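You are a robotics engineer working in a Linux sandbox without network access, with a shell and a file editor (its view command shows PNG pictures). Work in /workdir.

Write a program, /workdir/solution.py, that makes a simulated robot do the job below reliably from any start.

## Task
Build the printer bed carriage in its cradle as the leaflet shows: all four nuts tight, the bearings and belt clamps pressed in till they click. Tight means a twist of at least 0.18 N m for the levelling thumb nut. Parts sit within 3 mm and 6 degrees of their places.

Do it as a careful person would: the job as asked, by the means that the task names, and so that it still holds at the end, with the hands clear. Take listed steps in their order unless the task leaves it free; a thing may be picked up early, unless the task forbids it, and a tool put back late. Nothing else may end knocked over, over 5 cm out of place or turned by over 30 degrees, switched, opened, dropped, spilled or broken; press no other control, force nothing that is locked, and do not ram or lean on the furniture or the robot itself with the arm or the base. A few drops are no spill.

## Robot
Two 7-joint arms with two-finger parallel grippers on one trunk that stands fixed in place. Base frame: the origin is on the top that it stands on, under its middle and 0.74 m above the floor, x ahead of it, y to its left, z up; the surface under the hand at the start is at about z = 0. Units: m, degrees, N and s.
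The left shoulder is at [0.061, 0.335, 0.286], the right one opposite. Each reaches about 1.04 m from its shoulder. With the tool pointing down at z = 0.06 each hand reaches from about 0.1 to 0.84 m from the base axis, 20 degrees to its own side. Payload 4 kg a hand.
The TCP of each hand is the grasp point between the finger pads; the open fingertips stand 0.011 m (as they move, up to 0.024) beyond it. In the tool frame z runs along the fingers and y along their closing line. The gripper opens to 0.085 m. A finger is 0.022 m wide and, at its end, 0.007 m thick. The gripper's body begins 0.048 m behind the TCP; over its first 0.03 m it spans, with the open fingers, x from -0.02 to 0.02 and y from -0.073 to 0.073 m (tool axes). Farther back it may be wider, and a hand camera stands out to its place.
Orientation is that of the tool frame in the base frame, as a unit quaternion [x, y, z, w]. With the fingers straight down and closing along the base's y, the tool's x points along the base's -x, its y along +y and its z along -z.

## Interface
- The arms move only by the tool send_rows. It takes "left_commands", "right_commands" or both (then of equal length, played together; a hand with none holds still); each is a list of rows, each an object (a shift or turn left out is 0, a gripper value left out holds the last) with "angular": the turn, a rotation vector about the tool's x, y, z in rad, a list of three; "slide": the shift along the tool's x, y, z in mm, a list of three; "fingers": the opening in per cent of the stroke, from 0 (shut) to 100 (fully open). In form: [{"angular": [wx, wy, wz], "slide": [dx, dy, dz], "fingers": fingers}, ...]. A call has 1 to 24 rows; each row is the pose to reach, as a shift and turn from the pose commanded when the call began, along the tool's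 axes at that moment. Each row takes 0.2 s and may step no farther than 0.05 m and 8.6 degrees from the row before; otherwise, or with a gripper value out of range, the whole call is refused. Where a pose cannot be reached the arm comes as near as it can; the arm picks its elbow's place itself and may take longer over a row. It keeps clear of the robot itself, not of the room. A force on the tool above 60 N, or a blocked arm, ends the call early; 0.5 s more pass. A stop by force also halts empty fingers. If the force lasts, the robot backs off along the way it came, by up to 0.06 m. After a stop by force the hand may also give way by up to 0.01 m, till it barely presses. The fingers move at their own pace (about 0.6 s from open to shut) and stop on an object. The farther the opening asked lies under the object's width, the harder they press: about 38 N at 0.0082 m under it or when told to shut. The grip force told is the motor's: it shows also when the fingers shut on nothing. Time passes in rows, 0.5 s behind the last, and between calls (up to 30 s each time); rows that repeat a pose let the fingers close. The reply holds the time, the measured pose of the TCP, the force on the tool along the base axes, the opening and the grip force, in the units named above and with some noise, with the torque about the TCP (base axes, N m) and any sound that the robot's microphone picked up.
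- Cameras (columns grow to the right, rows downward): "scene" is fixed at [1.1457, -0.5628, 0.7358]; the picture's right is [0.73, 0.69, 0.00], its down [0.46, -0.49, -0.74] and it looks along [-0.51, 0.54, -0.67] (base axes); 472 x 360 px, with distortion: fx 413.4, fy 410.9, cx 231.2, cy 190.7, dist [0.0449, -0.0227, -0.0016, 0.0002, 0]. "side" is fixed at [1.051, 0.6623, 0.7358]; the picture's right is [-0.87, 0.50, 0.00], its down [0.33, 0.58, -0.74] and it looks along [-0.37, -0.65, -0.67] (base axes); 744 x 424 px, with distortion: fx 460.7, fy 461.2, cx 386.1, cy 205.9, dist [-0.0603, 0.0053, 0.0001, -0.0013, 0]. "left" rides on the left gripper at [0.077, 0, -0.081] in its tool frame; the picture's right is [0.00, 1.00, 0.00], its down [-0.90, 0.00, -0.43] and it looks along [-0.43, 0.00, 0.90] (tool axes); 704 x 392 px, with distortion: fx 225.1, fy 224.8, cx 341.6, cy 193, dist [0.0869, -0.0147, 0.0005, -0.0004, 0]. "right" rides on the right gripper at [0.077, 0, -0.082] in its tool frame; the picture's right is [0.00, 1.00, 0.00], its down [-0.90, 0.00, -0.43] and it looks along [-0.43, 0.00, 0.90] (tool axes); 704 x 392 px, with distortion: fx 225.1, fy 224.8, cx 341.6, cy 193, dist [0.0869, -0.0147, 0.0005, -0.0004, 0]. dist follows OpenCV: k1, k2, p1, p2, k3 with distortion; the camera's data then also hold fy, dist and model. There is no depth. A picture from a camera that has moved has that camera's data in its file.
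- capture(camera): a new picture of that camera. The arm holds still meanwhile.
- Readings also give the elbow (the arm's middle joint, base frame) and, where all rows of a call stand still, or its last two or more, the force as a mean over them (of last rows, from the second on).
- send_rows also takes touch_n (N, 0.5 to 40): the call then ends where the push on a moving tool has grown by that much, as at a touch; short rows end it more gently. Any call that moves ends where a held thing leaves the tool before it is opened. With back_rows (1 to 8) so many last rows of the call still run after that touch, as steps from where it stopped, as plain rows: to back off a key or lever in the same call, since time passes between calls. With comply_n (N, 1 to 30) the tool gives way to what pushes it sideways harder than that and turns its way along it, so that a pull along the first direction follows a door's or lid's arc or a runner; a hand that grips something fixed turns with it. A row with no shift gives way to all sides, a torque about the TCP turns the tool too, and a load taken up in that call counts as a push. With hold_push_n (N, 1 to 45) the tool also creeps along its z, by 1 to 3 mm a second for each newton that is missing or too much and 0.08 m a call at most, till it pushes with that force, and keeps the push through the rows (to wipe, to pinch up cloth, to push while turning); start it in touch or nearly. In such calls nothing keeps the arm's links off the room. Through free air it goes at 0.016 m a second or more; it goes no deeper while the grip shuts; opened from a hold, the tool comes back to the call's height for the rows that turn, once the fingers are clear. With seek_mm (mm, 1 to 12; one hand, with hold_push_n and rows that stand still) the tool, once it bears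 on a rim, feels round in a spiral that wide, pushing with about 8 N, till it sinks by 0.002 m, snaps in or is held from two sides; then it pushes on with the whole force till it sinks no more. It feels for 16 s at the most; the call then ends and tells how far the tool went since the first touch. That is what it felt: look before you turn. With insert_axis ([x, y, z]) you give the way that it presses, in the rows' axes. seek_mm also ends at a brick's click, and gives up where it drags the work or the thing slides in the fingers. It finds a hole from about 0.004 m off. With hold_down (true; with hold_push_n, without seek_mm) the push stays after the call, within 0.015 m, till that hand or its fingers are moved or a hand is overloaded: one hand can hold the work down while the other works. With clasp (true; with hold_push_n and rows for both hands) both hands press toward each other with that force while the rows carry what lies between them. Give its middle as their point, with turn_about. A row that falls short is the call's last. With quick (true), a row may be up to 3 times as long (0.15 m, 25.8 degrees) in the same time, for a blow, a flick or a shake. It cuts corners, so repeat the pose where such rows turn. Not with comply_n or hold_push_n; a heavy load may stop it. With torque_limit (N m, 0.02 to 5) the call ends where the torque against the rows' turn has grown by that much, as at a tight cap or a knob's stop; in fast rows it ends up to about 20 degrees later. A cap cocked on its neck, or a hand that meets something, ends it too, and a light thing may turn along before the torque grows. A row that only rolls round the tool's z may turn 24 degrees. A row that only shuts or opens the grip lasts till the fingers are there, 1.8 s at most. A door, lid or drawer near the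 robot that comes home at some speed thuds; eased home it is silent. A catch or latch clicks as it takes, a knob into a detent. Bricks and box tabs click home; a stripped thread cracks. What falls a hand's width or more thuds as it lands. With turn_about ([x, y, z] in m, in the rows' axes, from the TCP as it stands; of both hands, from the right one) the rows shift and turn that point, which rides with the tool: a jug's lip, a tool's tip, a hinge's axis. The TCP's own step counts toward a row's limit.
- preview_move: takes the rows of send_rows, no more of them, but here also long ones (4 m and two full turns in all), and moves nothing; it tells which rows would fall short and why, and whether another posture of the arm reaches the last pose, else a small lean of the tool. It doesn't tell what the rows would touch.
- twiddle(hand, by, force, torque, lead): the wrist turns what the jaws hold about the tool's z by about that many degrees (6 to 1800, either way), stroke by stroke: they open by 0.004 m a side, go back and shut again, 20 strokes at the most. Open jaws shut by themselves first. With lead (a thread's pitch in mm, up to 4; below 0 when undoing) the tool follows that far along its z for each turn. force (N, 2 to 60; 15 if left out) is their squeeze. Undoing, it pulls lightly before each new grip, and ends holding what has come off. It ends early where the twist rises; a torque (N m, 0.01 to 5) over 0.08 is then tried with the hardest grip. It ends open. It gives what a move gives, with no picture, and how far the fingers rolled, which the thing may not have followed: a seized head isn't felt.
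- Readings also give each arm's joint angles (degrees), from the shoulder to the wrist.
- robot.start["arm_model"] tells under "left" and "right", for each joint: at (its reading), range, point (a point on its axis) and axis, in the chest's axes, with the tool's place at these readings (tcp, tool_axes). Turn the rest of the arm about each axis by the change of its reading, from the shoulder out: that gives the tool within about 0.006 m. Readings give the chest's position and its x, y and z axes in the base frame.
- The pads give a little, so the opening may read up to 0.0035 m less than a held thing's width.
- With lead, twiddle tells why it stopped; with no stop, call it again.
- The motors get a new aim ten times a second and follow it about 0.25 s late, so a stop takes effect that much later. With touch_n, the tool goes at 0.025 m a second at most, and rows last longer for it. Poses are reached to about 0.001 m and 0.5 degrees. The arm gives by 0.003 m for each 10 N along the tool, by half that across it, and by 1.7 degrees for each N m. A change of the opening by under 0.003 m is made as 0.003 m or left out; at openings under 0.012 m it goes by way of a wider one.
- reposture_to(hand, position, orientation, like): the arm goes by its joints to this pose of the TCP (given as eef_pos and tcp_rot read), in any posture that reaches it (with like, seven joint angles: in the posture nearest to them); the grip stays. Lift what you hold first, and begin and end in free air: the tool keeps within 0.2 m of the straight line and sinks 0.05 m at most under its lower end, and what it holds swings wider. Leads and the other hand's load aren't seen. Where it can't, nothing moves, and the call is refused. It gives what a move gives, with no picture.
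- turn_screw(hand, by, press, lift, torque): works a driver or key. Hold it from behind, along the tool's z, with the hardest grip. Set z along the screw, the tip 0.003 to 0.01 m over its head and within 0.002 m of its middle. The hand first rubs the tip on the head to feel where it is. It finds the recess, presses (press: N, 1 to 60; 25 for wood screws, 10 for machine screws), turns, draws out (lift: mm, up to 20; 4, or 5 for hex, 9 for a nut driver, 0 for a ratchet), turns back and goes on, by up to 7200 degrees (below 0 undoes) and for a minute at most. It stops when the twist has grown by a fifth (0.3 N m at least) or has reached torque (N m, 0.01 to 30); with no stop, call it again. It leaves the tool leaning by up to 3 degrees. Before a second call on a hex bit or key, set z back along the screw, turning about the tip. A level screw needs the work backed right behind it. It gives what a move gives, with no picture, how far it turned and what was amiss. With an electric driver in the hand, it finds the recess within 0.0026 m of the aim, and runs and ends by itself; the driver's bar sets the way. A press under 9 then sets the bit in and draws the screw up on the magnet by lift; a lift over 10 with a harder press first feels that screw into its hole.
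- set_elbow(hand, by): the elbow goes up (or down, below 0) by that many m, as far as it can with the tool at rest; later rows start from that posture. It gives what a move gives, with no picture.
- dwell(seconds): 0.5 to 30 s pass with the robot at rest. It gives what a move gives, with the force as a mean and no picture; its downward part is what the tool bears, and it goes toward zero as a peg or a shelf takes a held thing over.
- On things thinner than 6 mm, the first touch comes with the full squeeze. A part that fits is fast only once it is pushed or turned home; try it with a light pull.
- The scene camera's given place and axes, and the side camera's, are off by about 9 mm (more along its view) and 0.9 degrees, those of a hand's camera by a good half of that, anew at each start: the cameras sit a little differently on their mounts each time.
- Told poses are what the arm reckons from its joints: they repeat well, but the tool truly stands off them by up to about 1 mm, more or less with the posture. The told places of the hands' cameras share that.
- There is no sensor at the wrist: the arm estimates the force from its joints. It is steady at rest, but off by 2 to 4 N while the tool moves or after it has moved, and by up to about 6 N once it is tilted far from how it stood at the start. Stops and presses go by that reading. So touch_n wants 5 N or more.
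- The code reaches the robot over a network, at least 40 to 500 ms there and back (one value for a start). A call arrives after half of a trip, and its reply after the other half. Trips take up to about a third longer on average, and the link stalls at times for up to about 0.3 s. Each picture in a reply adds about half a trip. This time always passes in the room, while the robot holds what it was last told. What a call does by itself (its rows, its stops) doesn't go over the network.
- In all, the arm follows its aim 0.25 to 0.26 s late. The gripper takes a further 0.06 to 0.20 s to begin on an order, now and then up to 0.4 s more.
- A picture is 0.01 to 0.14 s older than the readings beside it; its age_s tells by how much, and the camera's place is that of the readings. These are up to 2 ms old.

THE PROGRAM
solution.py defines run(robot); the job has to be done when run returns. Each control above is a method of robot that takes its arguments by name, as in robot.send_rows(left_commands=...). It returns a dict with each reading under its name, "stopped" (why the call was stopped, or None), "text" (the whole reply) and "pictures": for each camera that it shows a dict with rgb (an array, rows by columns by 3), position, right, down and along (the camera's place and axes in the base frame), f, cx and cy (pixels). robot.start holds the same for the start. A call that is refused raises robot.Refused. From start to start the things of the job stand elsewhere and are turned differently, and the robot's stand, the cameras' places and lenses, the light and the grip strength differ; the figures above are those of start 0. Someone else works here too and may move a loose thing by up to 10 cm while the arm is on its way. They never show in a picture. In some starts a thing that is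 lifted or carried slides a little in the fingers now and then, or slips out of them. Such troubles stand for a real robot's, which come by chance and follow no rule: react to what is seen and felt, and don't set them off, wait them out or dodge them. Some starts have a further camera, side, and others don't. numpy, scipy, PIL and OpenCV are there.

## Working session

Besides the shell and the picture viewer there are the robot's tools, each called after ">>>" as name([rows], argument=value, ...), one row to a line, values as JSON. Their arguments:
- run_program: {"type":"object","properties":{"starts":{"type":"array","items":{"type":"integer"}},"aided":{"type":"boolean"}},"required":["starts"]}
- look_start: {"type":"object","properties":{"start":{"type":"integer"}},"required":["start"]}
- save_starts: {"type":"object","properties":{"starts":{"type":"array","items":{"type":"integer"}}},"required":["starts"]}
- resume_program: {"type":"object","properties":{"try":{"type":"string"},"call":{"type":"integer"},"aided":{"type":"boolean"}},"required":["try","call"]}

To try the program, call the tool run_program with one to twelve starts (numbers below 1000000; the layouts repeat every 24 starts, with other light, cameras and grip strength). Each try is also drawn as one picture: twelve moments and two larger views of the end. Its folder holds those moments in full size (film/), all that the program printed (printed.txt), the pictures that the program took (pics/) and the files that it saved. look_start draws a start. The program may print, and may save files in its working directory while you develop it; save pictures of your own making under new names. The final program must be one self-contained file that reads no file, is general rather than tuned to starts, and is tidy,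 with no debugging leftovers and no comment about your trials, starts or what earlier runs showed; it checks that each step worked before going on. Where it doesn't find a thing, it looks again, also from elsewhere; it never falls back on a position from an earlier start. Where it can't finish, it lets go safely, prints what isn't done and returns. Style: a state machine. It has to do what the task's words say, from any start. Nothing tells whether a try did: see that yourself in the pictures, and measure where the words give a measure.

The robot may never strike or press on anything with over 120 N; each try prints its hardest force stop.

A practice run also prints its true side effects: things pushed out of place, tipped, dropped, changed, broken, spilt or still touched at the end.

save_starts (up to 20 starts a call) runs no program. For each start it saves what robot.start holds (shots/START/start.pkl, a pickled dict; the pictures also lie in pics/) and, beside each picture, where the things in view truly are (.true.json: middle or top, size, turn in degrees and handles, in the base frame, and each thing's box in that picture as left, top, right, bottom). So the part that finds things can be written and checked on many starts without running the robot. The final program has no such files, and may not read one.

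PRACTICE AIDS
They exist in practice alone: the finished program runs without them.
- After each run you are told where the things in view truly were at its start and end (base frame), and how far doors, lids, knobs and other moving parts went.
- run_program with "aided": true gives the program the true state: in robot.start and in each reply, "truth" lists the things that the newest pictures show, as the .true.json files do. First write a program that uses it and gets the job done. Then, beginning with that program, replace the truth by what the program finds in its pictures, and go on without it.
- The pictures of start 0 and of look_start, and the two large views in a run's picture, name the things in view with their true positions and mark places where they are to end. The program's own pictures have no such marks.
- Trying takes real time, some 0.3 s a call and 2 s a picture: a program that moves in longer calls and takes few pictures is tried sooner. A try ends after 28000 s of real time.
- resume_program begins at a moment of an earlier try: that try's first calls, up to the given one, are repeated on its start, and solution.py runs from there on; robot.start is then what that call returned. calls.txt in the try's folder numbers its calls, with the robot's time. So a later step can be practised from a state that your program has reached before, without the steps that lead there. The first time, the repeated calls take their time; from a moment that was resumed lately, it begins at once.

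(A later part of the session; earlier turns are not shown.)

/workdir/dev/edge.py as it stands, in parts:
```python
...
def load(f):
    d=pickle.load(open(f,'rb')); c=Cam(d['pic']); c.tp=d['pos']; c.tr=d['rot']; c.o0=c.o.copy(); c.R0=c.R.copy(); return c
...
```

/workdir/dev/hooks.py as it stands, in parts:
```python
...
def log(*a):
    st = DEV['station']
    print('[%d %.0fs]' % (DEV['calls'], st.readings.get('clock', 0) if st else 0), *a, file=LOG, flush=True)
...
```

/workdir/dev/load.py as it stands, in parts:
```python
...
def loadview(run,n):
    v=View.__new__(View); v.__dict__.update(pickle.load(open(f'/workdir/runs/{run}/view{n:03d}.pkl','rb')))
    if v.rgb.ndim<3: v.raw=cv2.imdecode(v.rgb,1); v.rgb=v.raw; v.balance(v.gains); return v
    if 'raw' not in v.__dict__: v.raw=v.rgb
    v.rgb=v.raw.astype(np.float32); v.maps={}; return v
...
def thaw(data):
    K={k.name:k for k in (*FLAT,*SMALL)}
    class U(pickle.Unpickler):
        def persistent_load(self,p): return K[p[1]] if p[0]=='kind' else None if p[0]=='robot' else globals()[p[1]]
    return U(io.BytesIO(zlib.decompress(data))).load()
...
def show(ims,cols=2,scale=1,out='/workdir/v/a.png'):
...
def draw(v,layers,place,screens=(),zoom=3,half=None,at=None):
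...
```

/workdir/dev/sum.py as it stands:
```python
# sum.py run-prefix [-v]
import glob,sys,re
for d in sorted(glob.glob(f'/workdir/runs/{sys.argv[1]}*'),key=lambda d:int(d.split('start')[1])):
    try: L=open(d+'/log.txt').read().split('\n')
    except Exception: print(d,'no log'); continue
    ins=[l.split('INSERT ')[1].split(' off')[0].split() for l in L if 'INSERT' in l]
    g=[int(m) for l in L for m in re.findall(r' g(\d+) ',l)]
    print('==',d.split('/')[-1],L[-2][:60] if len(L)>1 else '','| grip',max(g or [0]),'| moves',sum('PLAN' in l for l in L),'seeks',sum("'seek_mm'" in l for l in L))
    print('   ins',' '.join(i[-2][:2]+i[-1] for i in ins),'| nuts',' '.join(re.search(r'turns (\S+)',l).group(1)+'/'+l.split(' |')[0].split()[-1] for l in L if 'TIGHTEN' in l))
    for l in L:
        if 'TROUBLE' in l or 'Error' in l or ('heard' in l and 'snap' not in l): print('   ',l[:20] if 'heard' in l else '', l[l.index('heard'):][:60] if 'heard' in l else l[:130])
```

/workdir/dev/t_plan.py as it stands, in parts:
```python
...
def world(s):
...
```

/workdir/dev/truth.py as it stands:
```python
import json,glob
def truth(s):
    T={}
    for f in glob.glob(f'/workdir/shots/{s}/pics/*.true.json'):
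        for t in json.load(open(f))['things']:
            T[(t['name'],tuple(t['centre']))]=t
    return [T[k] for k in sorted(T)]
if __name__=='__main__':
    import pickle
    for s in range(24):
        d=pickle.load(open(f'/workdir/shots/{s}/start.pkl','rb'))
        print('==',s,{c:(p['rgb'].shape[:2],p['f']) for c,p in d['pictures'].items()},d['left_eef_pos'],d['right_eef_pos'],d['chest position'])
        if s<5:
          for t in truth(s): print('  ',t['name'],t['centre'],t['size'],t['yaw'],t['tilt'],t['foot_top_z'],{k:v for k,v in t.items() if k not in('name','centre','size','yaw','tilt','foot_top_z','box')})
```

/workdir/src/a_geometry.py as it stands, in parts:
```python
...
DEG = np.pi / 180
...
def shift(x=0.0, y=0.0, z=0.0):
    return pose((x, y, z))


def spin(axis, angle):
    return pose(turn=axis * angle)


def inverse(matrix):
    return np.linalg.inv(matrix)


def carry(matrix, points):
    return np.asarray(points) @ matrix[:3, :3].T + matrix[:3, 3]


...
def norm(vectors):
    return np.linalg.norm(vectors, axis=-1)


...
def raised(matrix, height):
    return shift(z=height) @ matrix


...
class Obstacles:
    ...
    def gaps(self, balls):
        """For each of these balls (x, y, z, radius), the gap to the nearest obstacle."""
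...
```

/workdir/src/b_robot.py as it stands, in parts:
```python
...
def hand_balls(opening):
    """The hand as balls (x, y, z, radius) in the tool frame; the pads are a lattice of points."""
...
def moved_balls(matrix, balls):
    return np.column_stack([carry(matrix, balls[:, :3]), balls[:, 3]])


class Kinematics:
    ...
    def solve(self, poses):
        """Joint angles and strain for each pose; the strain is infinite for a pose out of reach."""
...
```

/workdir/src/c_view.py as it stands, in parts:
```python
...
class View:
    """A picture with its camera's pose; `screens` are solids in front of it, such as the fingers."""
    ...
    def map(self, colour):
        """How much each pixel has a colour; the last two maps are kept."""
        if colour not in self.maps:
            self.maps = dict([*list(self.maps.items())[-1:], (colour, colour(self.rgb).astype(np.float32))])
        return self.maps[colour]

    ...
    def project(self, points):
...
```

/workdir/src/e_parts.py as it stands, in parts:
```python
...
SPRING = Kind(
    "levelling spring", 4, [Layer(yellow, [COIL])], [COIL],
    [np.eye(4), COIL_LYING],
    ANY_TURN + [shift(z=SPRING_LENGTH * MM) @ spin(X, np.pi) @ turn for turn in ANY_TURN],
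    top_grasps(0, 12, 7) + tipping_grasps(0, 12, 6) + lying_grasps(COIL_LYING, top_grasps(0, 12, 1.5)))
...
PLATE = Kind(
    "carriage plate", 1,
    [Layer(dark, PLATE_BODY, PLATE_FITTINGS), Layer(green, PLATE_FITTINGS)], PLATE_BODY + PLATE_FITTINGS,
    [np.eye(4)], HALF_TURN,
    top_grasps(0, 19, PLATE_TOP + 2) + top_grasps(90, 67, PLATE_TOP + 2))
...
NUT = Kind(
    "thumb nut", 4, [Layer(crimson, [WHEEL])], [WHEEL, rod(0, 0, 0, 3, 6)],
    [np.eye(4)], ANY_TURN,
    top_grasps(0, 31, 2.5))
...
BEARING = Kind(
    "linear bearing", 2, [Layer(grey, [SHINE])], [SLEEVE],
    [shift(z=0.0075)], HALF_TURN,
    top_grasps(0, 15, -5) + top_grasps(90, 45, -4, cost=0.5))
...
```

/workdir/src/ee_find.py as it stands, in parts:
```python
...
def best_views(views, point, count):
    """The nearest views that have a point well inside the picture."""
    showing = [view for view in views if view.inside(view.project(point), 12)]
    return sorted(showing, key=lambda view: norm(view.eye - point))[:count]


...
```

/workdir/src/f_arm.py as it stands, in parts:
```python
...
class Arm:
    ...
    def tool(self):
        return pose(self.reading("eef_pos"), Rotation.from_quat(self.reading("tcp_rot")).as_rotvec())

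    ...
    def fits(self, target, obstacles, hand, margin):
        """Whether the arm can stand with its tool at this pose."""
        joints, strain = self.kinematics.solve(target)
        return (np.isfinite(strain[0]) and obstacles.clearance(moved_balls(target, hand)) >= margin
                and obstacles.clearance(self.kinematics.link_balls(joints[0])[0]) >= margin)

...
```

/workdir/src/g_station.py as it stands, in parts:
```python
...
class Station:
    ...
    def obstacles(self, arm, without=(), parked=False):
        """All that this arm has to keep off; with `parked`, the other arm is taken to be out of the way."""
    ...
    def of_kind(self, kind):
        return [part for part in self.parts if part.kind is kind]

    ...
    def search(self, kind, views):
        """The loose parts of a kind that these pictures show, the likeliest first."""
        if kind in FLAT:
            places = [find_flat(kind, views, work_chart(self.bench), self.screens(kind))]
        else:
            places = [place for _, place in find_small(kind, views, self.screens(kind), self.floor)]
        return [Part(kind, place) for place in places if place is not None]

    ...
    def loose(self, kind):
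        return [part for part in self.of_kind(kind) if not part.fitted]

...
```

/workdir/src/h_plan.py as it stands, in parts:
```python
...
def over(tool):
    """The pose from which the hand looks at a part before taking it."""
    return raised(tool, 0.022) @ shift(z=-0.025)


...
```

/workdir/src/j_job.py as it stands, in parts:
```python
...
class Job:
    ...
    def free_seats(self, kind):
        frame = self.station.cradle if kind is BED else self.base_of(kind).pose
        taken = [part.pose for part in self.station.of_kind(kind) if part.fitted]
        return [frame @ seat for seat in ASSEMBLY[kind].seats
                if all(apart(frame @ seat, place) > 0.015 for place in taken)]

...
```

```bash
cd /workdir && python3 - <<'EOF'
import glob,re,numpy as np
for d in sorted(glob.glob('runs/019*')+glob.glob('runs/020*')):
    for l in open(d+'/log.txt'):
        if 'TIGHTEN' in l:
            tw=np.array(l.split('twist')[1].split('|')[0].split(),float); lo=np.array(l.split('loaded')[1].split(),float); un=lo-tw
            span=float(re.search(r'span (\d+)',l).group(1)); n=int(5.3*360/span); m=int(6.4*360/span)
            if len(lo)>=n: print(d[5:],l.split()[3:9],'free lo %.0f sd %.0f un %.0f sd %.0f'%(lo[:n].mean(),lo[:n].std(),un[:n].mean(),un[:n].std()),'| late lo-base',(lo[n:]-lo[:n].mean()).round().astype(int).tolist())
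EOF
grep -E "^\[(47[0-9]|48[0-4]) " runs/020_start5/log.txt | cut -c1-150
```

```text
019_start0 ['right', 'span', '90', 'turns', '6.8', 'twist'] free lo 11 sd 9 un 9 sd 10 | late lo-base [20, 2, 8, 50, 32, 55]
019_start0 ['left', 'span', '120', 'turns', '8.0', 'twist'] free lo -3 sd 6 un -6 sd 6 | late lo-base [0, 5, 6, 31, 46, 25, 42, 43, 45]
019_start0 ['left', 'span', '120', 'turns', '6.7', 'twist'] free lo 9 sd 9 un 5 sd 6 | late lo-base [14, 0, 16, 53, 54]
019_start0 ['left', 'span', '120', 'turns', '7.0', 'twist'] free lo -1 sd 5 un -2 sd 5 | late lo-base [-2, -4, 16, 39, 41, 45]
020_start1 ['right', 'span', '90', 'turns', '6.8', 'g33'] free lo 34 sd 9 un 35 sd 9 | late lo-base [1, 3, -2, 24, 4, 21]
020_start1 ['left', 'span', '120', 'turns', '10.7', 'g33'] free lo -14 sd 7 un -13 sd 5 | late lo-base [7, 7, 2, 11, 16, 20, 2, 3, 3, 8, 12, 15, 14, 12, 38, 18, 29]
020_start1 ['left', 'span', '60', 'turns', '6.3', 'g36'] free lo -37 sd 10 un -37 sd 10 | late lo-base [2, 11, 22, -13, 0, 23, 32]
020_start1 ['right', 'span', '120', 'turns', '8.3', 'g34'] free lo 21 sd 9 un 19 sd 8 | late lo-base [-6, -6, 3, -8, -25, -14, 8, 16, 29, -4]
020_start2 ['right', 'span', '120', 'turns', '6.7', 'g38'] free lo 0 sd 12 un 3 sd 8 | late lo-base [18, 9, 4, 19, 29]
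020_start2 ['left', 'span', '120', 'turns', '6.7', 'g37'] free lo -11 sd 6 un -9 sd 7 | late lo-base [-11, 11, -10, 29, 18]
020_start2 ['left', 'span', '120', 'turns', '9.3', 'g32'] free lo -10 sd 8 un -15 sd 8 | late lo-base [-8, 12, 9, 5, 2, -13, 3, 10, 10, 11, 15, 25, 24]
020_start2 ['left', 'span', '120', 'turns', '8.0', 'g32'] free lo -12 sd 11 un -10 sd 8 | late lo-base [14, -6, 16, 2, -5, 11, 11, 31, 30]
020_start4 ['right', 'span', '60', 'turns', '6.7', 'g32'] free lo 3 sd 9 un 1 sd 9 | late lo-base [-16, 7, 0, 3, -6, 22, 34, 14, 20]
020_start4 ['left', 'span', '120', 'turns', '7.3', 'g32'] free lo 1 sd 4 un -1 sd 7 | late lo-base [1, -1, 8, 15, 22, 32, 33]
020_start4 ['left', 'span', '60', 'turns', '6.5', 'g31'] free lo 6 sd 7 un 6 sd 7 | late lo-base [10, -10, 8, 5, 7, 36, 8, 23]
020_start4 ['right', 'span', '120', 'turns', '9.7', 'g35'] free lo 0 sd 9 un 5 sd 7 | late lo-base [14, 11, -6, 32, -1, 9, 32, 36, 29, 16, 23, 29, 12, 36]
020_start5 ['right', 'span', '90', 'turns', '6.5', 'g27'] free lo 13 sd 8 un 14 sd 8 | late lo-base [2, 6, 12, 17, 41]
020_start5 ['left', 'span', '120', 'turns', '11.0', 'g27'] free lo 17 sd 7 un 17 sd 6 | late lo-base [-3, 6, 6, 33, 12, 7, 29, -10, 8, 2, 16, -4, 6, -3, 3, 25, 0, 8]
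020_start5 ['left', 'span', '60', 'turns', '6.8', 'g28'] free lo 28 sd 8 un 28 sd 6 | late lo-base [2, 14, -5, 2, 22, -1, 11, 20, 18, 31]
020_start5 ['right', 'span', '120', 'turns', '11.0', 'g28'] free lo 6 sd 7 un 6 sd 4 | late lo-base [9, -8, -6, 8, 13, 11, 8, 6, 9, 16, 9, 3, -15, 2, 13, 2, 2, 18]
020_start5 ['right', 'span', '120', 'turns', '5.0', 'g28'] free lo 19 sd 8 un 5 sd 5 | late lo-base []
020_start7 ['right', 'span', '120', 'turns', '8.3', 'g34'] free lo 6 sd 10 un 6 sd 11 | late lo-base [13, 10, 8, 24, 20, 25, 21, 17, 18, 22]
020_start8 ['right', 'span', '120', 'turns', '7.7', 'g33'] free lo 9 sd 10 un 8 sd 9 | late lo-base [-11, -20, -1, -12, 5, 7, 21, 30]
020_start8 ['left', 'span', '120', 'turns', '8.0', 'g31'] free lo 5 sd 8 un 7 sd 10 | late lo-base [-3, 6, 12, -15, 11, 13, 18, 28, 26]
020_start8 ['left', 'span', '120', 'turns', '7.3', 'g34'] free lo 8 sd 10 un 9 sd 8 | late lo-base [5, 1, -4, 11, 15, 37, 55]
020_start8 ['left', 'span', '120', 'turns', '11.0', 'g35'] free lo 10 sd 10 un 12 sd 7 | late lo-base [8, 0, 3, 10, 20, 33, 19, 18, 9, -10, 0, 10, -7, -3, -18, -8, 13, -10]
020_start8 ['left', 'span', '120', 'turns', '6.3', 'g32'] free lo 15 sd 10 un 5 sd 7 | late lo-base [10, -1, 13, 25]
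[470 1085s] send_rows left 20  [677.1  56.1  61.9] F [-1.   1.6 -0.8] T [0.06 0.08 0.25] w30.4 g28  
[471 1087s] send_rows left 5  [677.1  56.1  61.9] F [-1.8  0.  -0.3] T [ 0.09 -0.08  0.13] w39.6 g0  
[472 1091s] send_rows left 16  [677.4  56.5  63. ] F [ 0.4 -0.3 -0.9] T [0.26 0.33 0.15] w39.2 g0  
[473 1096s] send_rows left 20  [677.2  56.4  62.1] F [ 0.  -0.2  0. ] T [0.19 0.17 0.19] w30.4 g28  
[474 1098s] send_rows left 5  [677.2  56.5  62. ] F [ 0.3 -0.2 -0.6] T [0.18 0.22 0.16] w39.6 g0  
[475 1102s] send_rows left 16  [677.2  55.6  62.6] F [-0.1 -0.3 -0.1] T [0.16 0.17 0.12] w39.6 g0  
[476 1106s] send_rows left 20  [677.3  56.2  62.1] F [ 0.   1.2 -0.2] T [-0.04  0.19  0.33] w30.4 g28  
[477 1108s] send_rows left 5  [677.3  56.2  62. ] F [ 0.1  0.3 -0.8] T [0.11 0.13 0.21] w39.6 g0  
[478 1112s] send_rows left 16  [676.8  55.6  62.7] F [ 1.5  0.2 -1.2] T [0.15 0.29 0.08] w39.6 g0  
[479 1117s] send_rows left 20  [677.4  56.2  62. ] F [ 0.7 -0.2  1.2] T [0.34 0.05 0.13] w30.4 g28  
[480 1119s] send_rows left 5  [677.4  56.2  62. ] F [ 1.5 -0.1  0.9] T [0.14 0.2  0.19] w39.6 g0  
[481 1123s] send_rows left 16  [677.5  56.4  62.8] F [ 0.7  1.  -0.3] T [-0.02  0.23  0.14] w39.6 g0  
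[482 1128s] send_rows left 20  [677.5  55.8  62.1] F [-0.4  1.   0.6] T [ 0.14 -0.04  0.23] w30.4 g28  
[483 1130s] send_rows left 5  [677.5  55.9  62. ] F [-0.8  0.6  0.2] T [0.13 0.1  0.13] w39.6 g0  
[484 1134s] send_rows left 16  [677.   55.9  62.8] F [ 0.2  0.1 -0.9] T [0.21 0.16 0.12] w39.6 g0  
```

```bash
cd /workdir
cat > dev/t_b.py <<'EOF'
from load import *
def state(run,n=-1):
    f=sorted(glob.glob(f'/workdir/runs/{run}/state_c*.pkl'))[n]
    return thaw(pickle.load(open(f,'rb'))[1])
if __name__=='__main__':
  for run in ('020_start1','020_start4','020_start5'):
    job=state(run); st=job.station
    goal=job.free_seats(BEARING)[0]; part=st.loose(BEARING)[0]
    print(run,goal[:3,3],[ (p.kind.name,p.middle) for p in st.loose(BEARING)])
    for arm in st.working:
        room=st.obstacles(arm,[part],parked=True)
        for g in BEARING.grasps:
            for s in BEARING.symmetries:
                T=goal@s@g.tool; strain=max(arm.kinematics.solve([T,raised(T,0.04)])[1])
                if np.isfinite(strain):
                    hand=np.vstack([hand_balls(g.width+x) for x in (0,0.008)]); B=moved_balls(T,hand); gaps=room.gaps(B)
                    print(arm.hand,g.width,round(np.degrees(np.arctan2(T[2,0],-T[2,2]))),'%.1f'%strain,'gap %.1f'%(gaps.min()*1e3),hand[gaps.argmin()]*1e3,arm.fits(over(T),room,hand,0.0005))
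EOF
cd dev && python3 t_b.py
```

```text
020_start1 [ 0.784 -0.08   0.048] [('linear bearing', array([0.54 , 0.083, 0.007]))]
left 0.045 -37 0.2 gap -1.0 [11.    26.    21.833  0.   ] True
left 0.045 -30 0.8 gap -1.0 [11.    26.    21.833  0.   ] True
left 0.045 30 0.4 gap -1.0 [-11.    -26.     21.833   0.   ] True
left 0.045 37 0.0 gap -1.0 [-11.     26.     21.833   0.   ] True
left 0.045 45 0.0 gap -1.0 [-11.     26.     21.833   0.   ] True
right 0.015 45 2.2 gap 3.1 [-11.      7.5    24.552   0.   ] True
right 0.045 -37 0.5 gap -1.0 [11.    26.    21.833  0.   ] True
right 0.045 -30 0.5 gap -1.0 [11.    26.    21.833  0.   ] True
right 0.045 -22 0.8 gap -1.0 [11.    26.    21.833  0.   ] True
right 0.045 -15 1.2 gap -1.4 [-6.6   22.5   21.833  0.   ] True
right 0.045 15 0.3 gap -1.4 [  6.6   -22.5    21.833   0.   ] True
right 0.045 22 0.0 gap -1.0 [-11.    -26.     21.833   0.   ] True
right 0.045 30 0.0 gap -1.0 [-11.    -26.     21.833   0.   ] True
right 0.045 37 0.4 gap -1.0 [-11.     26.     21.833   0.   ] True
right 0.045 45 0.9 gap -1.0 [-11.     26.     21.833   0.   ] True
020_start4 [ 0.785 -0.031  0.048] [('linear bearing', array([ 0.54 , -0.152,  0.007]))]
left 0.045 -38 0.2 gap -1.0 [11.    26.    21.833  0.   ] True
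left 0.045 -30 0.4 gap -1.0 [11.    26.    21.833  0.   ] True
left 0.045 -23 1.4 gap -1.0 [11.    26.    21.833  0.   ] True
left 0.045 23 0.8 gap -1.0 [-11.    -26.     21.833   0.   ] True
left 0.045 30 0.0 gap -1.0 [-11.    -26.     21.833   0.   ] True
left 0.045 38 0.0 gap -1.0 [-11.    -26.     21.833   0.   ] True
left 0.045 45 0.2 gap -1.0 [-11.    -26.     21.833   0.   ] True
right 0.015 45 2.5 gap 3.1 [-11.     -7.5    24.552   0.   ] True
right 0.045 -38 0.2 gap -1.0 [11.    26.    21.833  0.   ] True
right 0.045 -30 0.4 gap -1.0 [11.    26.    21.833  0.   ] True
right 0.045 -23 0.7 gap -1.0 [11.    26.    21.833  0.   ] True
right 0.045 -15 2.5 gap -1.4 [ -6.6   -22.5    21.833   0.   ] True
right 0.045 15 1.6 gap -1.4 [ 6.6   22.5   21.833  0.   ] True
right 0.045 23 0.0 gap -1.0 [-11.    -26.     21.833   0.   ] True
right 0.045 30 0.0 gap -1.0 [-11.    -26.     21.833   0.   ] True
right 0.045 38 0.2 gap -1.0 [-11.    -26.     21.833   0.   ] True
right 0.045 45 0.4 gap -1.0 [-11.    -26.     21.833   0.   ] True
020_start5 [ 0.784 -0.031  0.048] [('linear bearing', array([0.559, 0.212, 0.007]))]
left 0.045 -38 0.1 gap -1.0 [11.    26.    21.833  0.   ] True
left 0.045 -30 0.4 gap -1.0 [11.    26.    21.833  0.   ] True
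left 0.045 -23 1.4 gap -1.0 [11.    26.    21.833  0.   ] True
left 0.045 23 0.7 gap -1.0 [-11.    -26.     21.833   0.   ] True
left 0.045 30 0.0 gap -1.0 [-11.    -26.     21.833   0.   ] True
left 0.045 38 0.0 gap -1.0 [-11.    -26.     21.833   0.   ] True
left 0.045 45 0.2 gap -1.0 [-11.    -26.     21.833   0.   ] True
right 0.015 45 2.4 gap 3.1 [-11.      7.5    24.552   0.   ] True
right 0.045 -38 0.2 gap -1.0 [11.    26.    21.833  0.   ] True
right 0.045 -30 0.4 gap -1.0 [11.    26.    21.833  0.   ] True
right 0.045 -23 0.7 gap -1.0 [11.    26.    21.833  0.   ] True
right 0.045 -15 2.3 gap -1.4 [-6.6   22.5   21.833  0.   ] True
right 0.045 15 1.5 gap -1.4 [ 6.6   22.5   21.833  0.   ] True
right 0.045 23 0.0 gap -1.0 [-11.    -26.     21.833   0.   ] True
right 0.045 30 0.0 gap -1.0 [-11.    -26.     21.833   0.   ] True
right 0.045 38 0.2 gap -1.0 [-11.    -26.     21.833   0.   ] True
right 0.045 45 0.5 gap -1.0 [-11.    -26.     21.833   0.   ] True
```

```bash
cd /workdir && grep -E "STATE|PLAN|TROUBLE|measure|STOCK|view|touch|fingers|w[0-9.]+ g[1-9]" runs/020_start6/log.txt | sed -n '14,60p' | cut -c1-200
```

```text
[49 106s] view 12 right
[52 112s] view 13 right
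[55 117s] view 14 right
[55 117s] STOCK [('bed', 708, -236, 17), ('plate', 663, 359, 9), ('rest', 504, -195, 6), ('spring', 526, -5, 10), ('spring', 825, 19, 10), ('spring', 560, -131, 10), ('spring', 539, -344, 10), ('nut',
[55 117s] STATE clear_cradle heated bed
[62 141s] view 15 left
[67 156s] view 16 left
[67 156s] measure linear bearing sup 0.62 n 80 moved (0.7 0.5 5.3 | 11.6 -4.7 -2.3) mid [679.43  35.42  22.78] yaw 65.9 truth ([0.679, 0.035, 0.018], -116.0, 0)
[67 156s] PLAN linear bearing right w15 lean 13 0 from [677.78  31.52  41.86] to [ 468.68 -100.22   27.05] goal 4 cost 1.4 0.1s
[75 179s] view 17 right
[75 179s] measure failed the linear bearing is not where it should be
[75 179s] TROUBLE the linear bearing is not where it should be
[75 179s] STATE recover heated bed
[77 182s] STATE survey heated bed
[84 201s] view 18 left
[87 206s] view 19 left
[92 219s] view 20 right
[95 224s] view 21 right
[95 224s] STOCK [('bed', 708, -236, 17), ('plate', 662, 360, 9), ('rest', 504, -195, 6), ('spring', 562, -131, 10), ('spring', 527, -5, 10), ('spring', 826, 20, 10), ('spring', 541, -345, 10), ('nut',
[95 224s] STATE clear_cradle heated bed
[102 246s] view 22 left
[107 260s] view 23 left
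[107 260s] measure linear bearing sup 0.62 n 81 moved (-0.3 -1.1 10.6 | -17.0 9.9 2.1) mid [678.31  33.87  28.07] yaw 61.9 truth ([0.679, 0.035, 0.018], -116.0, 0)
[107 260s] PLAN linear bearing left w15 lean -5 15 from [680.44  37.57  49.44] to [ 426.16 -317.93   29.06] goal 3 cost 1.8 0.1s
[111 266s] view 24 left
[111 266s] measure linear bearing sup 0.57 n 34 moved (2.3 3.9 0.0 | 0.0 -0.0 -0.6) mid [680.59  37.79  28.07] yaw 61.3 truth ([0.679, 0.035, 0.018], -116.0, 0)
[113 270s] send_rows left 7 {'touch_n': 6} [682.9  41.3  50. ] F [-2.3  1.3  0.1] T [-0.23 -0.38  0.18] w22.8 g0  
[114 271s] send_rows left 1  [682.9  41.3  49.8] F [-1.8  1.   0.8] T [-0.19 -0.34  0.12] w0.0 g27  
[115 272s] TROUBLE the fingers missed the linear bearing
[115 272s] STATE recover heated bed
[117 276s] STATE survey heated bed
[121 283s] view 25 left
[124 288s] view 26 left
[129 301s] view 27 right
[132 306s] view 28 right
[132 306s] STOCK [('bed', 708, -236, 17), ('plate', 662, 360, 9), ('rest', 503, -194, 6), ('spring', 561, -131, 10), ('spring', 526, -5, 10), ('spring', 825, 20, 10), ('spring', 540, -345, 10), ('nut'
[132 306s] STATE clear_cradle heated bed
[139 328s] view 29 left
[144 342s] view 30 left
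[144 342s] measure linear bearing sup 0.62 n 81 moved (-0.7 -0.8 10.0 | -16.2 9.8 3.5) mid [687.21  29.44  27.54] yaw 62.6 truth ([0.688, 0.03, 0.018], -116.0, 79)
[144 342s] PLAN linear bearing right w15 lean 11 30 from [687.81  30.09  50.26] to [422.62 299.83  29.26] goal 12 cost 1.9 0.1s
[152 365s] view 31 right
[152 365s] measure linear bearing sup 0.65 n 42 moved (-0.3 0.0 0.0 | 0.0 -0.0 0.1) mid [686.94  29.48  27.54] yaw 62.7 truth ([0.688, 0.03, 0.018], -116.0, 79)
[154 368s] send_rows right 6 {'touch_n': 6} [687.9  29.9  49.8] F [ 0.4 -0.5  2.3] T [0.   0.02 0.39] w23.7 g0  
[155 370s] send_rows right 1  [687.7  30.2  51. ] F [ 0.2 -1.1  1.8] T [0.03 0.01 0.29] w0.0 g28  
[156 371s] TROUBLE the fingers missed the linear bearing
[156 371s] STATE recover heated bed
```

```bash
cd /workdir/dev && cat > t_v.py <<'EOF'
from load import *
ims=[]
for run,ns in (('020_start6',(15,16,17)),('020_start2',None),('020_start1',(15,16,17))):
    if ns is None: continue
    for n in ns:
        v=loadview(run,n); t=min([t for t in v.truth if 'linear' in t['name']],key=lambda t:-t['centre'][2])
        P=shift(*t['centre'][:2],0.0175)@spin(Z,t['yaw']*DEG)
        ims.append(draw(v,BEARING.layers,P,zoom=4,half=(50,40)))
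        m=np.dstack([v.map(grey)]*3); v.raw=(m*255).astype(np.uint8); ims.append(draw(v,BEARING.layers,P,zoom=4,half=(50,40)))
show([ims[i] for i in (0,2,4,1,3,5,6,8,10,7,9,11)],3,0.8)
EOF
python3 t_v.py; grep -E "linear bearing" ../runs/020_start2/log.txt | grep -E "measure|TROUBLE" | cut -c1-170;  grep -B1 "measure failed" ../runs/020_start{1,2,3,7,8}/log.txt | grep view
```

```text
[636 1629s] TROUBLE the linear bearing is not where it should be
[662 1692s] measure linear bearing sup 0.73 n 89 moved (0.1 -0.0 1.2 | 0.0 -0.1 0.2) mid [486.84 274.77   8.72] yaw 14.4 truth ([0.487, 0.276, 0.008], -166.0, 0)
[667 1702s] measure failed the linear bearing is not where it should be
[667 1702s] TROUBLE the linear bearing is not where it should be
[694 1763s] measure linear bearing sup 0.74 n 90 moved (-0.1 -1.0 3.5 | -6.2 -5.4 3.9) mid [431.43 199.76  11.03] yaw 135.4 truth ([0.432, 0.201, 0.008], 135.0, 12)
[701 1783s] measure linear bearing sup 0.51 n 29 moved (0.4 -1.4 -0.0 | 0.0 0.0 -0.3) mid [431.79 198.39  11.03] yaw -44.9 truth ([0.432, 0.201, 0.008], 135.0, 12)
[740 1871s] measure linear bearing sup 0.75 n 91 moved (0.0 -0.0 0.9 | 0.1 -0.3 -0.1) mid [487.   274.82   8.45] yaw 14.4 truth ([0.487, 0.276, 0.008], -166.0, 0)
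[745 1881s] measure linear bearing sup 0.58 n 31 moved (-0.6 1.2 -0.0 | -0.0 0.0 -2.7) mid [486.34 276.02   7.5 ] yaw 11.9 truth ([0.487, 0.276, 0.008], -166.0, 0)
../runs/020_start1/log.txt-[271 466s] view 45 right
../runs/020_start2/log.txt-[667 1702s] view 63 left
../runs/020_start3/log.txt-[136 254s] view 26 right
../runs/020_start7/log.txt-[160 336s] view 28 right
../runs/020_start8/log.txt-[207 354s] view 35 left
```

View /workdir/v/a.png

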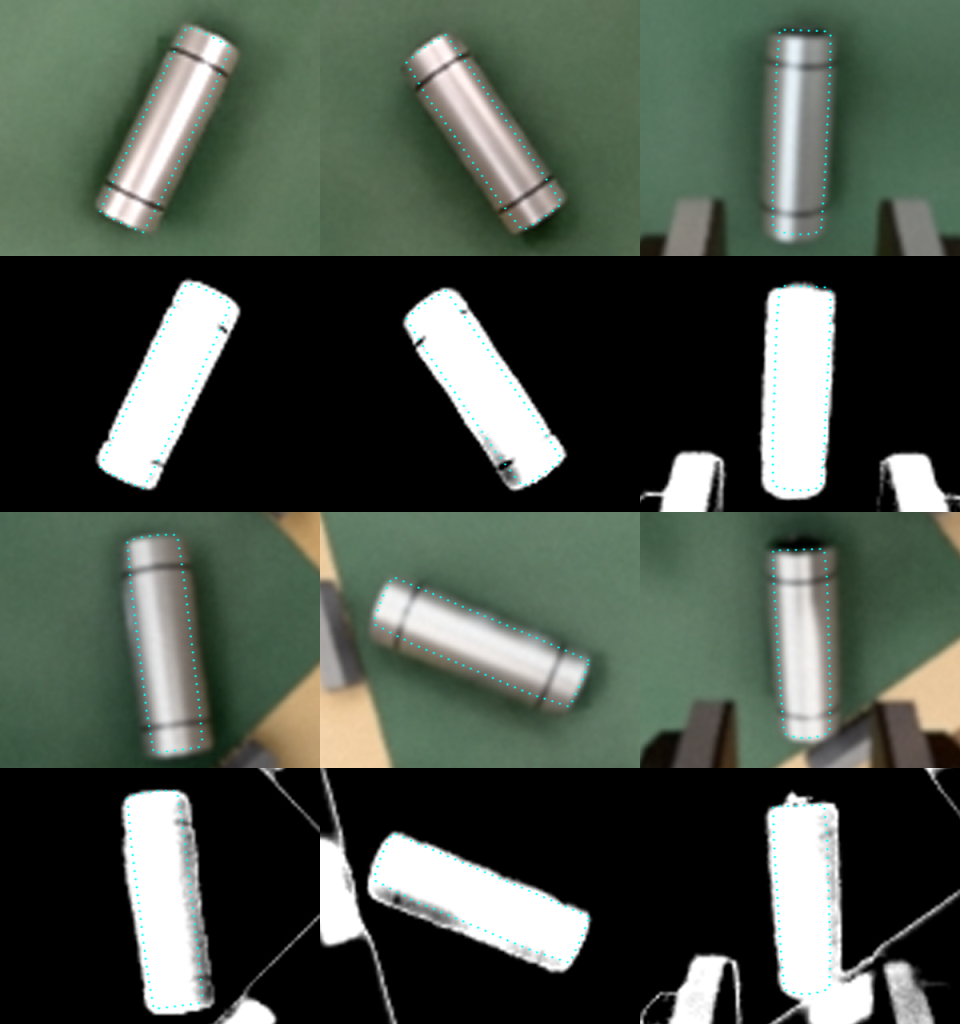

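```bash
cd /workdir/dev && cat > t_v.py <<'EOF'
from t_plan import *
for s in range(24):
    st=world(s)
    rest=[t for t in truth(s) if t['name']=='bearing rest']
    for t in truth(s):
        if t['name']=='linear bearing' and (t['centre'][2]>0.0085):
            print(s,t['centre'],t['yaw'],t['tilt'],t['foot_top_z'],'in cradle',carry(inverse(st.cradle),t['centre'])*1e3, 'rest',rest and (np.array(t['centre'])-rest[0]['centre'])*1e3)
print(rest)
ims=[]
for s,ns in((22,range(1,15)),(19,range(1,15)),(21,range(1,15)),(3,())):
    t=max([t for t in truth(s) if t['name']=='linear bearing'],key=lambda t:t['centre'][2]); vs=[]
    for n in ns:
        d=pickle.load(open(f'/workdir/runs/008_start{s}/view{n:03d}.pkl','rb')); v=View.__new__(View); v.__dict__.update(d); vs.append(v)
    for v in best_views(vs,np.array(t['centre']),3):
        x,y=np.clip(v.project(np.array(t['centre'])),(60,45),v.size-(60,45)).astype(int); ims.append(np.ascontiguousarray(v.rgb[y-45:y+45,x-60:x+60]).astype(np.uint8))
show(ims,3,2.6)
EOF
python3 t_v.py
```

```text
1 [0.689, -0.142, 0.018] 142.0 0 [0.01, 0.025] in cradle [-71.919  36.442  18.   ] rest [134. 153.  12.]
5 [0.743, -0.013, 0.018] -173.0 0 [0.01, 0.025] in cradle [ 25. -11.  18.] rest [188. 232.  12.]
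6 [0.679, 0.035, 0.018] -116.0 0 [0.01, 0.025] in cradle [ 9.    21.051 18.   ] rest [174. 230.  12.]
7 [0.292, -0.685, 0.017] 111.0 3 [0.009, 0.026] in cradle [-109.   10.   17.] rest [187. 110.  11.]
10 [0.744, -0.056, 0.018] 82.0 0 [0.01, 0.025] in cradle [ 29. -47.  18.] rest [239. 239.  12.]
12 [0.639, 0.1, 0.018] 100.0 0 [0.01, 0.025] in cradle [-21.5  55.5  18. ] rest [134. 195.  12.]
15 [0.716, 0.03, 0.018] 66.0 0 [0.01, 0.025] in cradle [ 13.99 -16.5   18.  ] rest [211. 225.  12.]
19 [0.596, -0.197, 0.017] 172.0 0 [0.009, 0.024] in cradle [-118.114   95.534   17.   ] rest [91. 98. 11.]
21 [0.784, 0.046, 0.017] 70.0 0 [0.009, 0.024] in cradle [ 25.981 -96.     17.   ] rest [279. 241.  11.]
22 [0.382, -0.181, 0.012] 7.0 12 [0.0, 0.024] in cradle [-201.   255.5   12. ] rest [-54. -30.   6.]
[{'name': 'bearing rest', 'centre': [0.455, -0.245, 0.006], 'size': [0.06, 0.08, 0.012], 'yaw': 90.0, 'tilt': 0, 'foot_top_z': [0.0, 0.012], 'box': [-22, 82, 59, 140]}]Traceback (most recent call last):
  File "/workdir/dev/t_v.py", line 15, in <module>
    x,y=np.clip(v.project(np.array(t['centre'])),(60,45),v.size-(60,45)).astype(int); ims.append(np.ascontiguousarray(v.rgb[y-45:y+45,x-60:x+60]).astype(np.uint8))
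                                                                                                                      ^^^^^
AttributeError: 'View' object has no attribute 'rgb'
```

View /workdir/v/a.png

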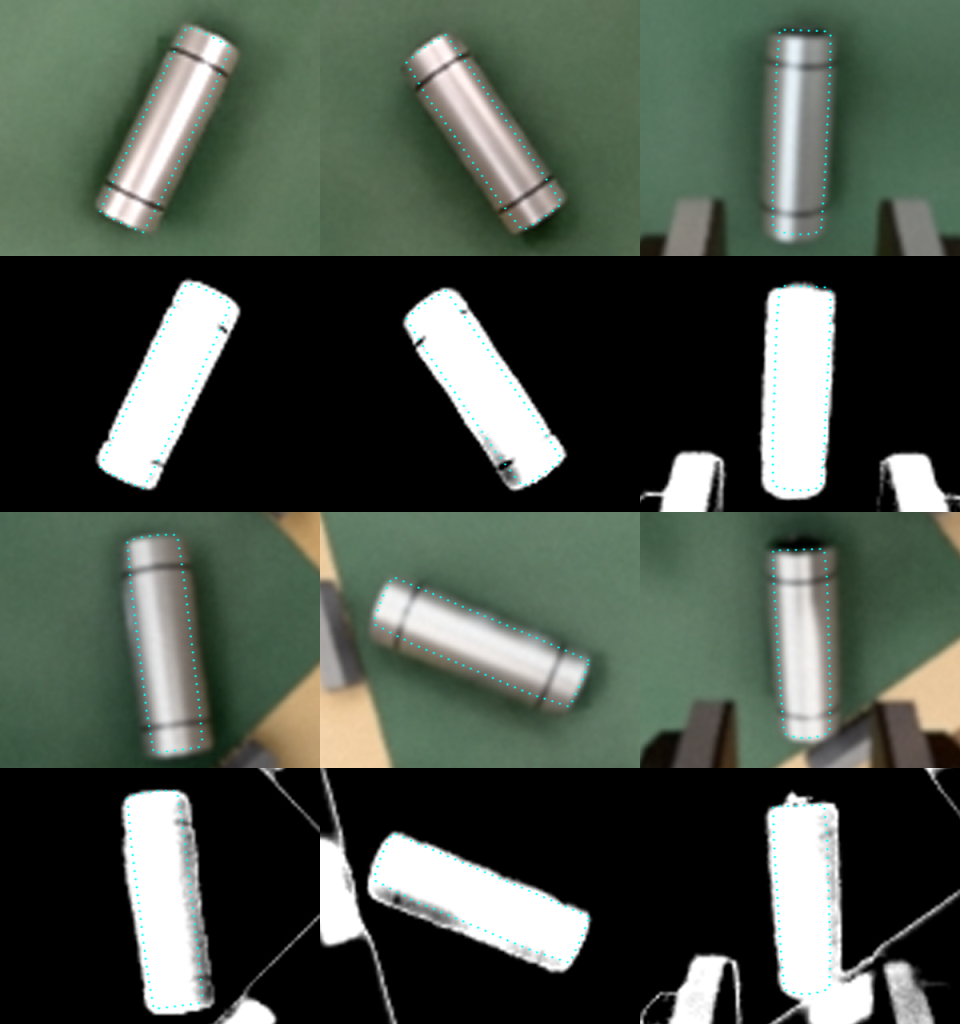

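```bash
cd /workdir/dev && cat > t_v.py <<'EOF'
from load import *
ims=[]
for run,n,kind in (('020_start2',63,BEARING),('020_start1',45,NUT),('020_start3',26,SPRING),('020_start7',28,SPRING),('020_start8',35,PLATE)):
    v=loadview(run,n); st=thaw(v.state)
    p=min(st.of_kind(kind),key=lambda p:norm(p.middle-v.tool[:3,3]))
    t=min([t for t in v.truth if kind.name in t['name']],key=lambda t:norm(np.array(t['centre'])-p.middle))
    print(run,n,kind.name,p.fitted,p.middle*1e3,t['centre'],t['tilt'])
    ims.append(draw(v,kind.layers,p.pose,zoom=3,half=(80,60),at=v.project(p.middle)))
    if kind is BEARING or run=='020_start3':
        m=np.dstack([v.map(kind.layers[0].colour)]*3); v.raw=(m*255).astype(np.uint8); ims.append(draw(v,kind.layers,p.pose,zoom=3,half=(80,60),at=v.project(p.middle)))
show(ims,4,0.65)
EOF
python3 t_v.py; grep -E "STATE|PLAN|TROUBLE|measure|sight|INSERT|seek|STOCK" ../runs/020_start3/log.txt | sed -n '9,48p' | cut -c1-250
```

```text
020_start2 63 linear bearing False [486.775 274.82    7.5  ] [0.487, 0.276, 0.008] 0
020_start1 45 thumb nut False [559.052 -47.308   6.5  ] [0.476, -0.016, 0.007] 0
020_start3 26 levelling spring False [ 753.144 -115.901   23.001] [0.754, -0.116, 0.023] 0
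020_start7 28 levelling spring False [  84.394 -903.102   10.   ] [0.05, -0.849, 0.01] 0
020_start8 35 carriage plate False [617.632 351.757   9.   ] [0.644, 0.28, 0.009] 0
[72 143s] INSERT heated bed 0.3 off [ 0.25 -0.16]
[76 148s] measure heated bed sup 0.90 n 169 moved (0.3 -0.3 0.0 | -0.0 0.0 -0.1) mid [690.48 -30.67  27.  ] yaw -90.2 truth ([0.69, -0.031, 0.027], 90.0, 0)
[76 148s] STATE fit_part levelling spring
[76 148s] PLAN levelling spring left w12 lean 0 0 from [532.83 -12.9   31.6 ] to [627.75  54.53  44.6 ] goal 1 cost 1.4 0.8s
[84 170s] measure levelling spring sup 0.90 n 26 moved (0.2 -0.1 -0.0 | -0.0 0.0 -0.0) mid [533.07 -12.97  10.  ] yaw 5.3 truth ([0.533, -0.013, 0.01], 179.0, 0)
[91 178s] sight levelling spring sup 0.83 n 10 slip (0.9 -0.1 1.5 | 0.3 -3.7 -0.0) true-seat (array([-0.17, -0.28, -0.  ]), 0)
[96 186s] sight levelling spring sup 0.67 n 8 slip (0.7 0.0 1.3 | -0.0 -4.5 -0.0) true-seat (array([-0.33, -0.49, -0.3 ]), 0)
[96 186s] measure heated bed sup 0.83 n 131 moved (-0.5 -0.1 0.0 | 0.0 -0.0 0.0) mid [689.96 -30.77  27.  ] yaw -90.2 truth ([0.69, -0.031, 0.027], 90.0, 0)
[103 198s] INSERT levelling spring -0.1 off [-0.04 -0.66]
[107 202s] measure levelling spring sup 0.72 n 18 moved (0.2 -0.1 -0.0 | 0.0 -0.0 0.0) mid [627.44  54.29  23.  ] yaw -90.2 truth ([0.627, 0.053, 0.023], 84.0, 0)
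[107 202s] STATE fit_part levelling spring
[107 202s] PLAN levelling spring right w12 lean 15 15 from [ 746.6  -165.02   33.61] to [ 749.95 -114.37   46.61] goal 0 cost 1.5 0.8s
[115 223s] measure levelling spring sup 1.00 n 23 moved (-0.1 -0.3 -0.0 | -0.0 0.0 0.0) mid [ 747.2  -162.26   10.  ] yaw 77.3 truth ([0.747, -0.162, 0.01], -67.0, 0)
[120 228s] sight levelling spring sup 0.91 n 10 slip (0.0 -0.1 -0.6 | 0.1 6.5 0.0) true-seat (array([-0.46,  0.3 , -0.  ]), 0)
[125 238s] sight levelling spring sup 0.82 n 9 slip (0.7 0.1 1.4 | -0.2 -8.7 -0.0) true-seat (array([-0.02, -0.49,  0.09]), 1)
[125 238s] measure heated bed sup 1.00 n 57 moved (0.3 -0.1 -0.0 | 0.0 0.0 0.1) mid [690.25 -30.83  27.  ] yaw -90.1 truth ([0.69, -0.031, 0.027], 90.0, 0)
[132 250s] INSERT levelling spring 0.1 off [ 0.24 -0.12]
[136 254s] measure failed the levelling spring is not where it should be
[136 254s] TROUBLE the levelling spring is not where it should be
[136 254s] STATE recover levelling spring
[136 254s] STATE survey levelling spring
[154 294s] STOCK [('plate', 722, 194, 9), ('rest', 506, -245, 6), ('spring', 498, -328, 10), ('spring', 585, 34, 10), ('nut', 794, 344, 6), ('nut', 466, -110, 7), ('nut', 487, -2, 7), ('nut', 806, 2, 6), ('bearing', 606, -305, 7), ('bearing', 577, -1
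[154 294s] STATE fit_part levelling spring
[154 294s] PLAN levelling spring right w12 lean 15 15 from [581.42  34.24  33.61] to [ 750.39 -114.31   46.61] goal 0 cost 1.5 0.9s
[158 305s] measure levelling spring sup 0.75 n 18 moved (-0.4 0.5 0.0 | 0.0 -0.0 0.0) mid [584.2   34.79  10.  ] yaw 0.8 truth ([0.584, 0.035, 0.01], 130.0, 0)
[167 314s] sight levelling spring sup 0.75 n 9 slip (0.3 0.0 0.5 | -0.1 -2.9 -0.0) true-seat (array([-0.22, -0.1 , -0.  ]), 0)
[171 321s] sight levelling spring sup 0.73 n 8 slip (0.4 0.1 0.6 | -0.3 -0.8 -0.0) true-seat (array([-0.89, -0.49,  0.3 ]), 0)
[171 321s] measure heated bed sup 1.00 n 64 moved (0.3 0.1 -0.0 | -0.0 -0.0 -0.1) mid [690.51 -30.68  27.  ] yaw -90.2 truth ([0.69, -0.031, 0.027], 90.0, 0)
[174 335s] send_rows right 3 {'seek_mm': 3, 'hold_push_n': 8, 'insert_axis': [-0.25643529096358303, 0.001588565529328595, 0.9665600953939603]} [ 748.2 -114.6   66.4] F [1.7 1.8 1.5] T [-0.06 -0.04 -0.08] w11.9 g38 stopped in row 3 (right hand): it sa
[174 335s] INSERT levelling spring 19.7 off [-1.52 -0.29]
[174 335s] TROUBLE the levelling spring does not go in
[174 335s] STATE recover levelling spring
[178 342s] sight levelling spring sup 1.00 n 11 slip (0.4 0.0 0.6 | 0.0 -1.5 0.0) true-seat (array([-0.57, -0.45,  0.91]), 1)
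[186 352s] STATE survey levelling spring
[202 388s] STOCK [('plate', 722, 193, 9), ('rest', 505, -245, 6), ('spring', 584, 34, 10), ('spring', 498, -328, 10), ('nut', 793, 343, 6), ('nut', 806, 1, 7), ('nut', 487, -2, 7), ('nut', 465, -110, 7), ('bearing', 605, -305, 7), ('bearing', 576, -1
[202 388s] STATE fit_part levelling spring
[202 388s] PLAN levelling spring left w12 lean 15 15 from [580.74  34.28  33.61] to [751.53  56.38  46.61] goal 1 cost 1.5 1.0s
[209 407s] measure levelling spring sup 0.84 n 21 moved (0.7 0.9 0.0 | 0.0 -0.0 0.0) mid [584.59  35.18  10.  ] yaw 0.4 truth ([0.584, 0.035, 0.01], 131.0, 0)
[218 416s] sight levelling spring sup 0.54 n 7 slip (0.0 0.2 0.1 | -0.2 0.8 -0.0) true-seat (array([-1.56, -0.39,  0.  ]), 0)
[222 424s] sight levelling spring sup 0.92 n 11 slip (0.7 -0.1 1.2 | 0.1 -5.9 0.0) true-seat (array([-0.67, -0.54,  0.19]), 0)
```

View /workdir/v/a.png

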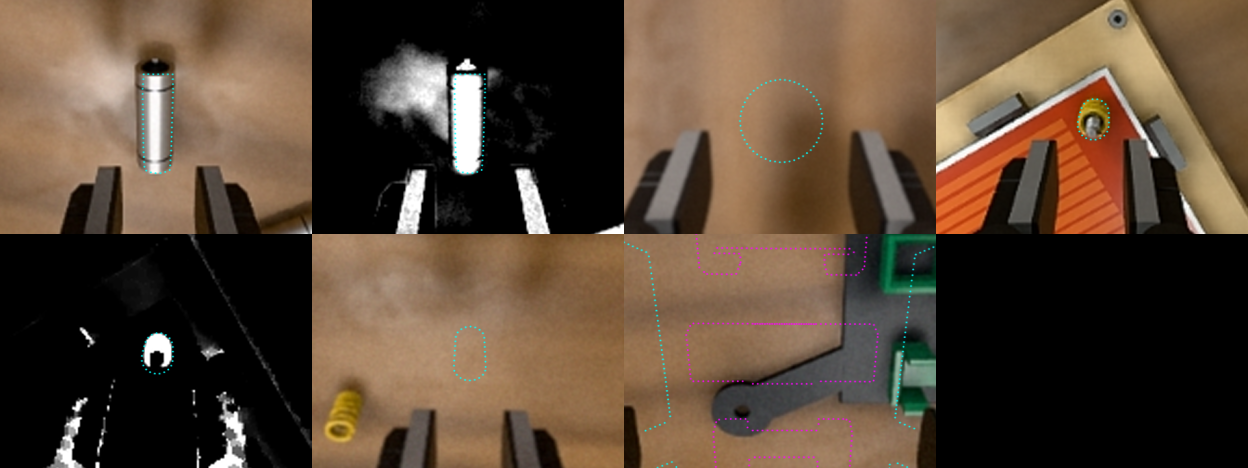

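```bash
cd /workdir/dev && grep -B4 "no clear way" ../runs/020_start7/log.txt | cut -c1-170 | head -24; grep -B6 "met something" ../runs/020_start2/log.txt | cut -c1-250
```

```text
[268 545s] send_rows right 1  [ 124.1 -211.7   27.9] F [ 0.8  2.7 -2.3] T [-0.3   0.17  0.22] w30.9 g34  
[270 547s] view 46 right
[270 547s] sight thumb nut sup 0.79 n 31 slip (-0.3 0.4 -0.1 | 0.3 -1.0 -0.4) true-seat (array([ 0.27, -0.37,  0.49]), 1)
[271 549s] send_rows right 4  [ 124.2 -211.9   48.7] F [ 1.8  1.4 -0.3] T [0.01 0.08 0.17] w30.9 g34  
[271 549s] TROUBLE the right arm has no clear way
--
[444 1028s] send_rows right 1  [ 123.4 -214.    28.8] F [ 1.8  0.3 -1.7] T [-0.04  0.15 -0.1 ] w30.4 g34  
[446 1029s] view 60 right
[446 1029s] sight thumb nut sup 1.00 n 40 slip (-0.4 0.1 0.2 | 0.2 -0.3 -0.1) true-seat (array([-0.47, -0.23,  0.51]), 1)
[447 1032s] send_rows right 4  [ 123.6 -214.    48.3] F [ 0.4  2.1 -1.2] T [-0.19  0.03 -0.1 ] w30.4 g34  
[447 1032s] TROUBLE the right arm has no clear way
--
[474 1084s] CHECKPOINT c0474 474
[474 1084s] STATE fit_nut thumb nut
[474 1084s] PLAN thumb nut right w31 lean -22 -22 from [ 154.88 -101.22   28.53] to [ 227.99 -499.11   70.02] goal 0 cost 1.6 0.0s
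[475 1087s] send_rows right 1  [  53.6 -880.1  226.8] F [ 1.6 -1.4 -0.6] T [0.08 0.28 0.11] w39.3 g0  
[475 1087s] TROUBLE the right arm has no clear way
--
[493 1129s] CHECKPOINT c0493 493
[493 1129s] STATE fit_nut thumb nut
[493 1129s] PLAN thumb nut right w31 lean -22 -22 from [ 260.83 -148.31   28.53] to [ 227.99 -499.11   70.02] goal 0 cost 2.4 0.1s
[494 1133s] send_rows right 1  [  54.  -879.5  227. ] F [-0.2 -0.5 -0.2] T [ 0.02 -0.06  0.1 ] w39.3 g0  
[494 1133s] TROUBLE the right arm has no clear way
--
[880 2150s] send_rows right 4  [545.9 272.9  39.5] F [ 2.9 -1.8  5.5] T [-0.21  0.18 -0.05] w26.1 g0  
[881 2151s] send_rows right 2  [546.1 272.9  39.8] F [2.9 2.5 6.8] T [-0.51  0.11  0.14] w26.1 g0  
[882 2152s] send_rows right 2  [546.6 272.9  39.1] F [ 1.3  2.  11.2] T [-1.   -0.03 -0.23] w26.1 g0  
[883 2153s] send_rows right 2  [546.  272.6  39.8] F [ 1.6  2.4 12.8] T [-1.   -0.21  0.03] w26.1 g0  
[884 2154s] send_rows right 2  [545.7 272.5  39.7] F [ 1.2  2.8 15.6] T [-1.34 -0.08 -0.03] w26.1 g0  
[885 2155s] send_rows right 8 {'touch_n': 6} [546.6 273.   39.7] F [ 3.6 -2.7  0.8] T [0.1  0.41 0.22] w26.1 g0 stopped in row 4 (right hand): the force on the tool changed by as much as was asked; the commanded pose now l {'stopped in row 4 (right h
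[885 2155s] TROUBLE the fingers met something beside the belt clamp
```

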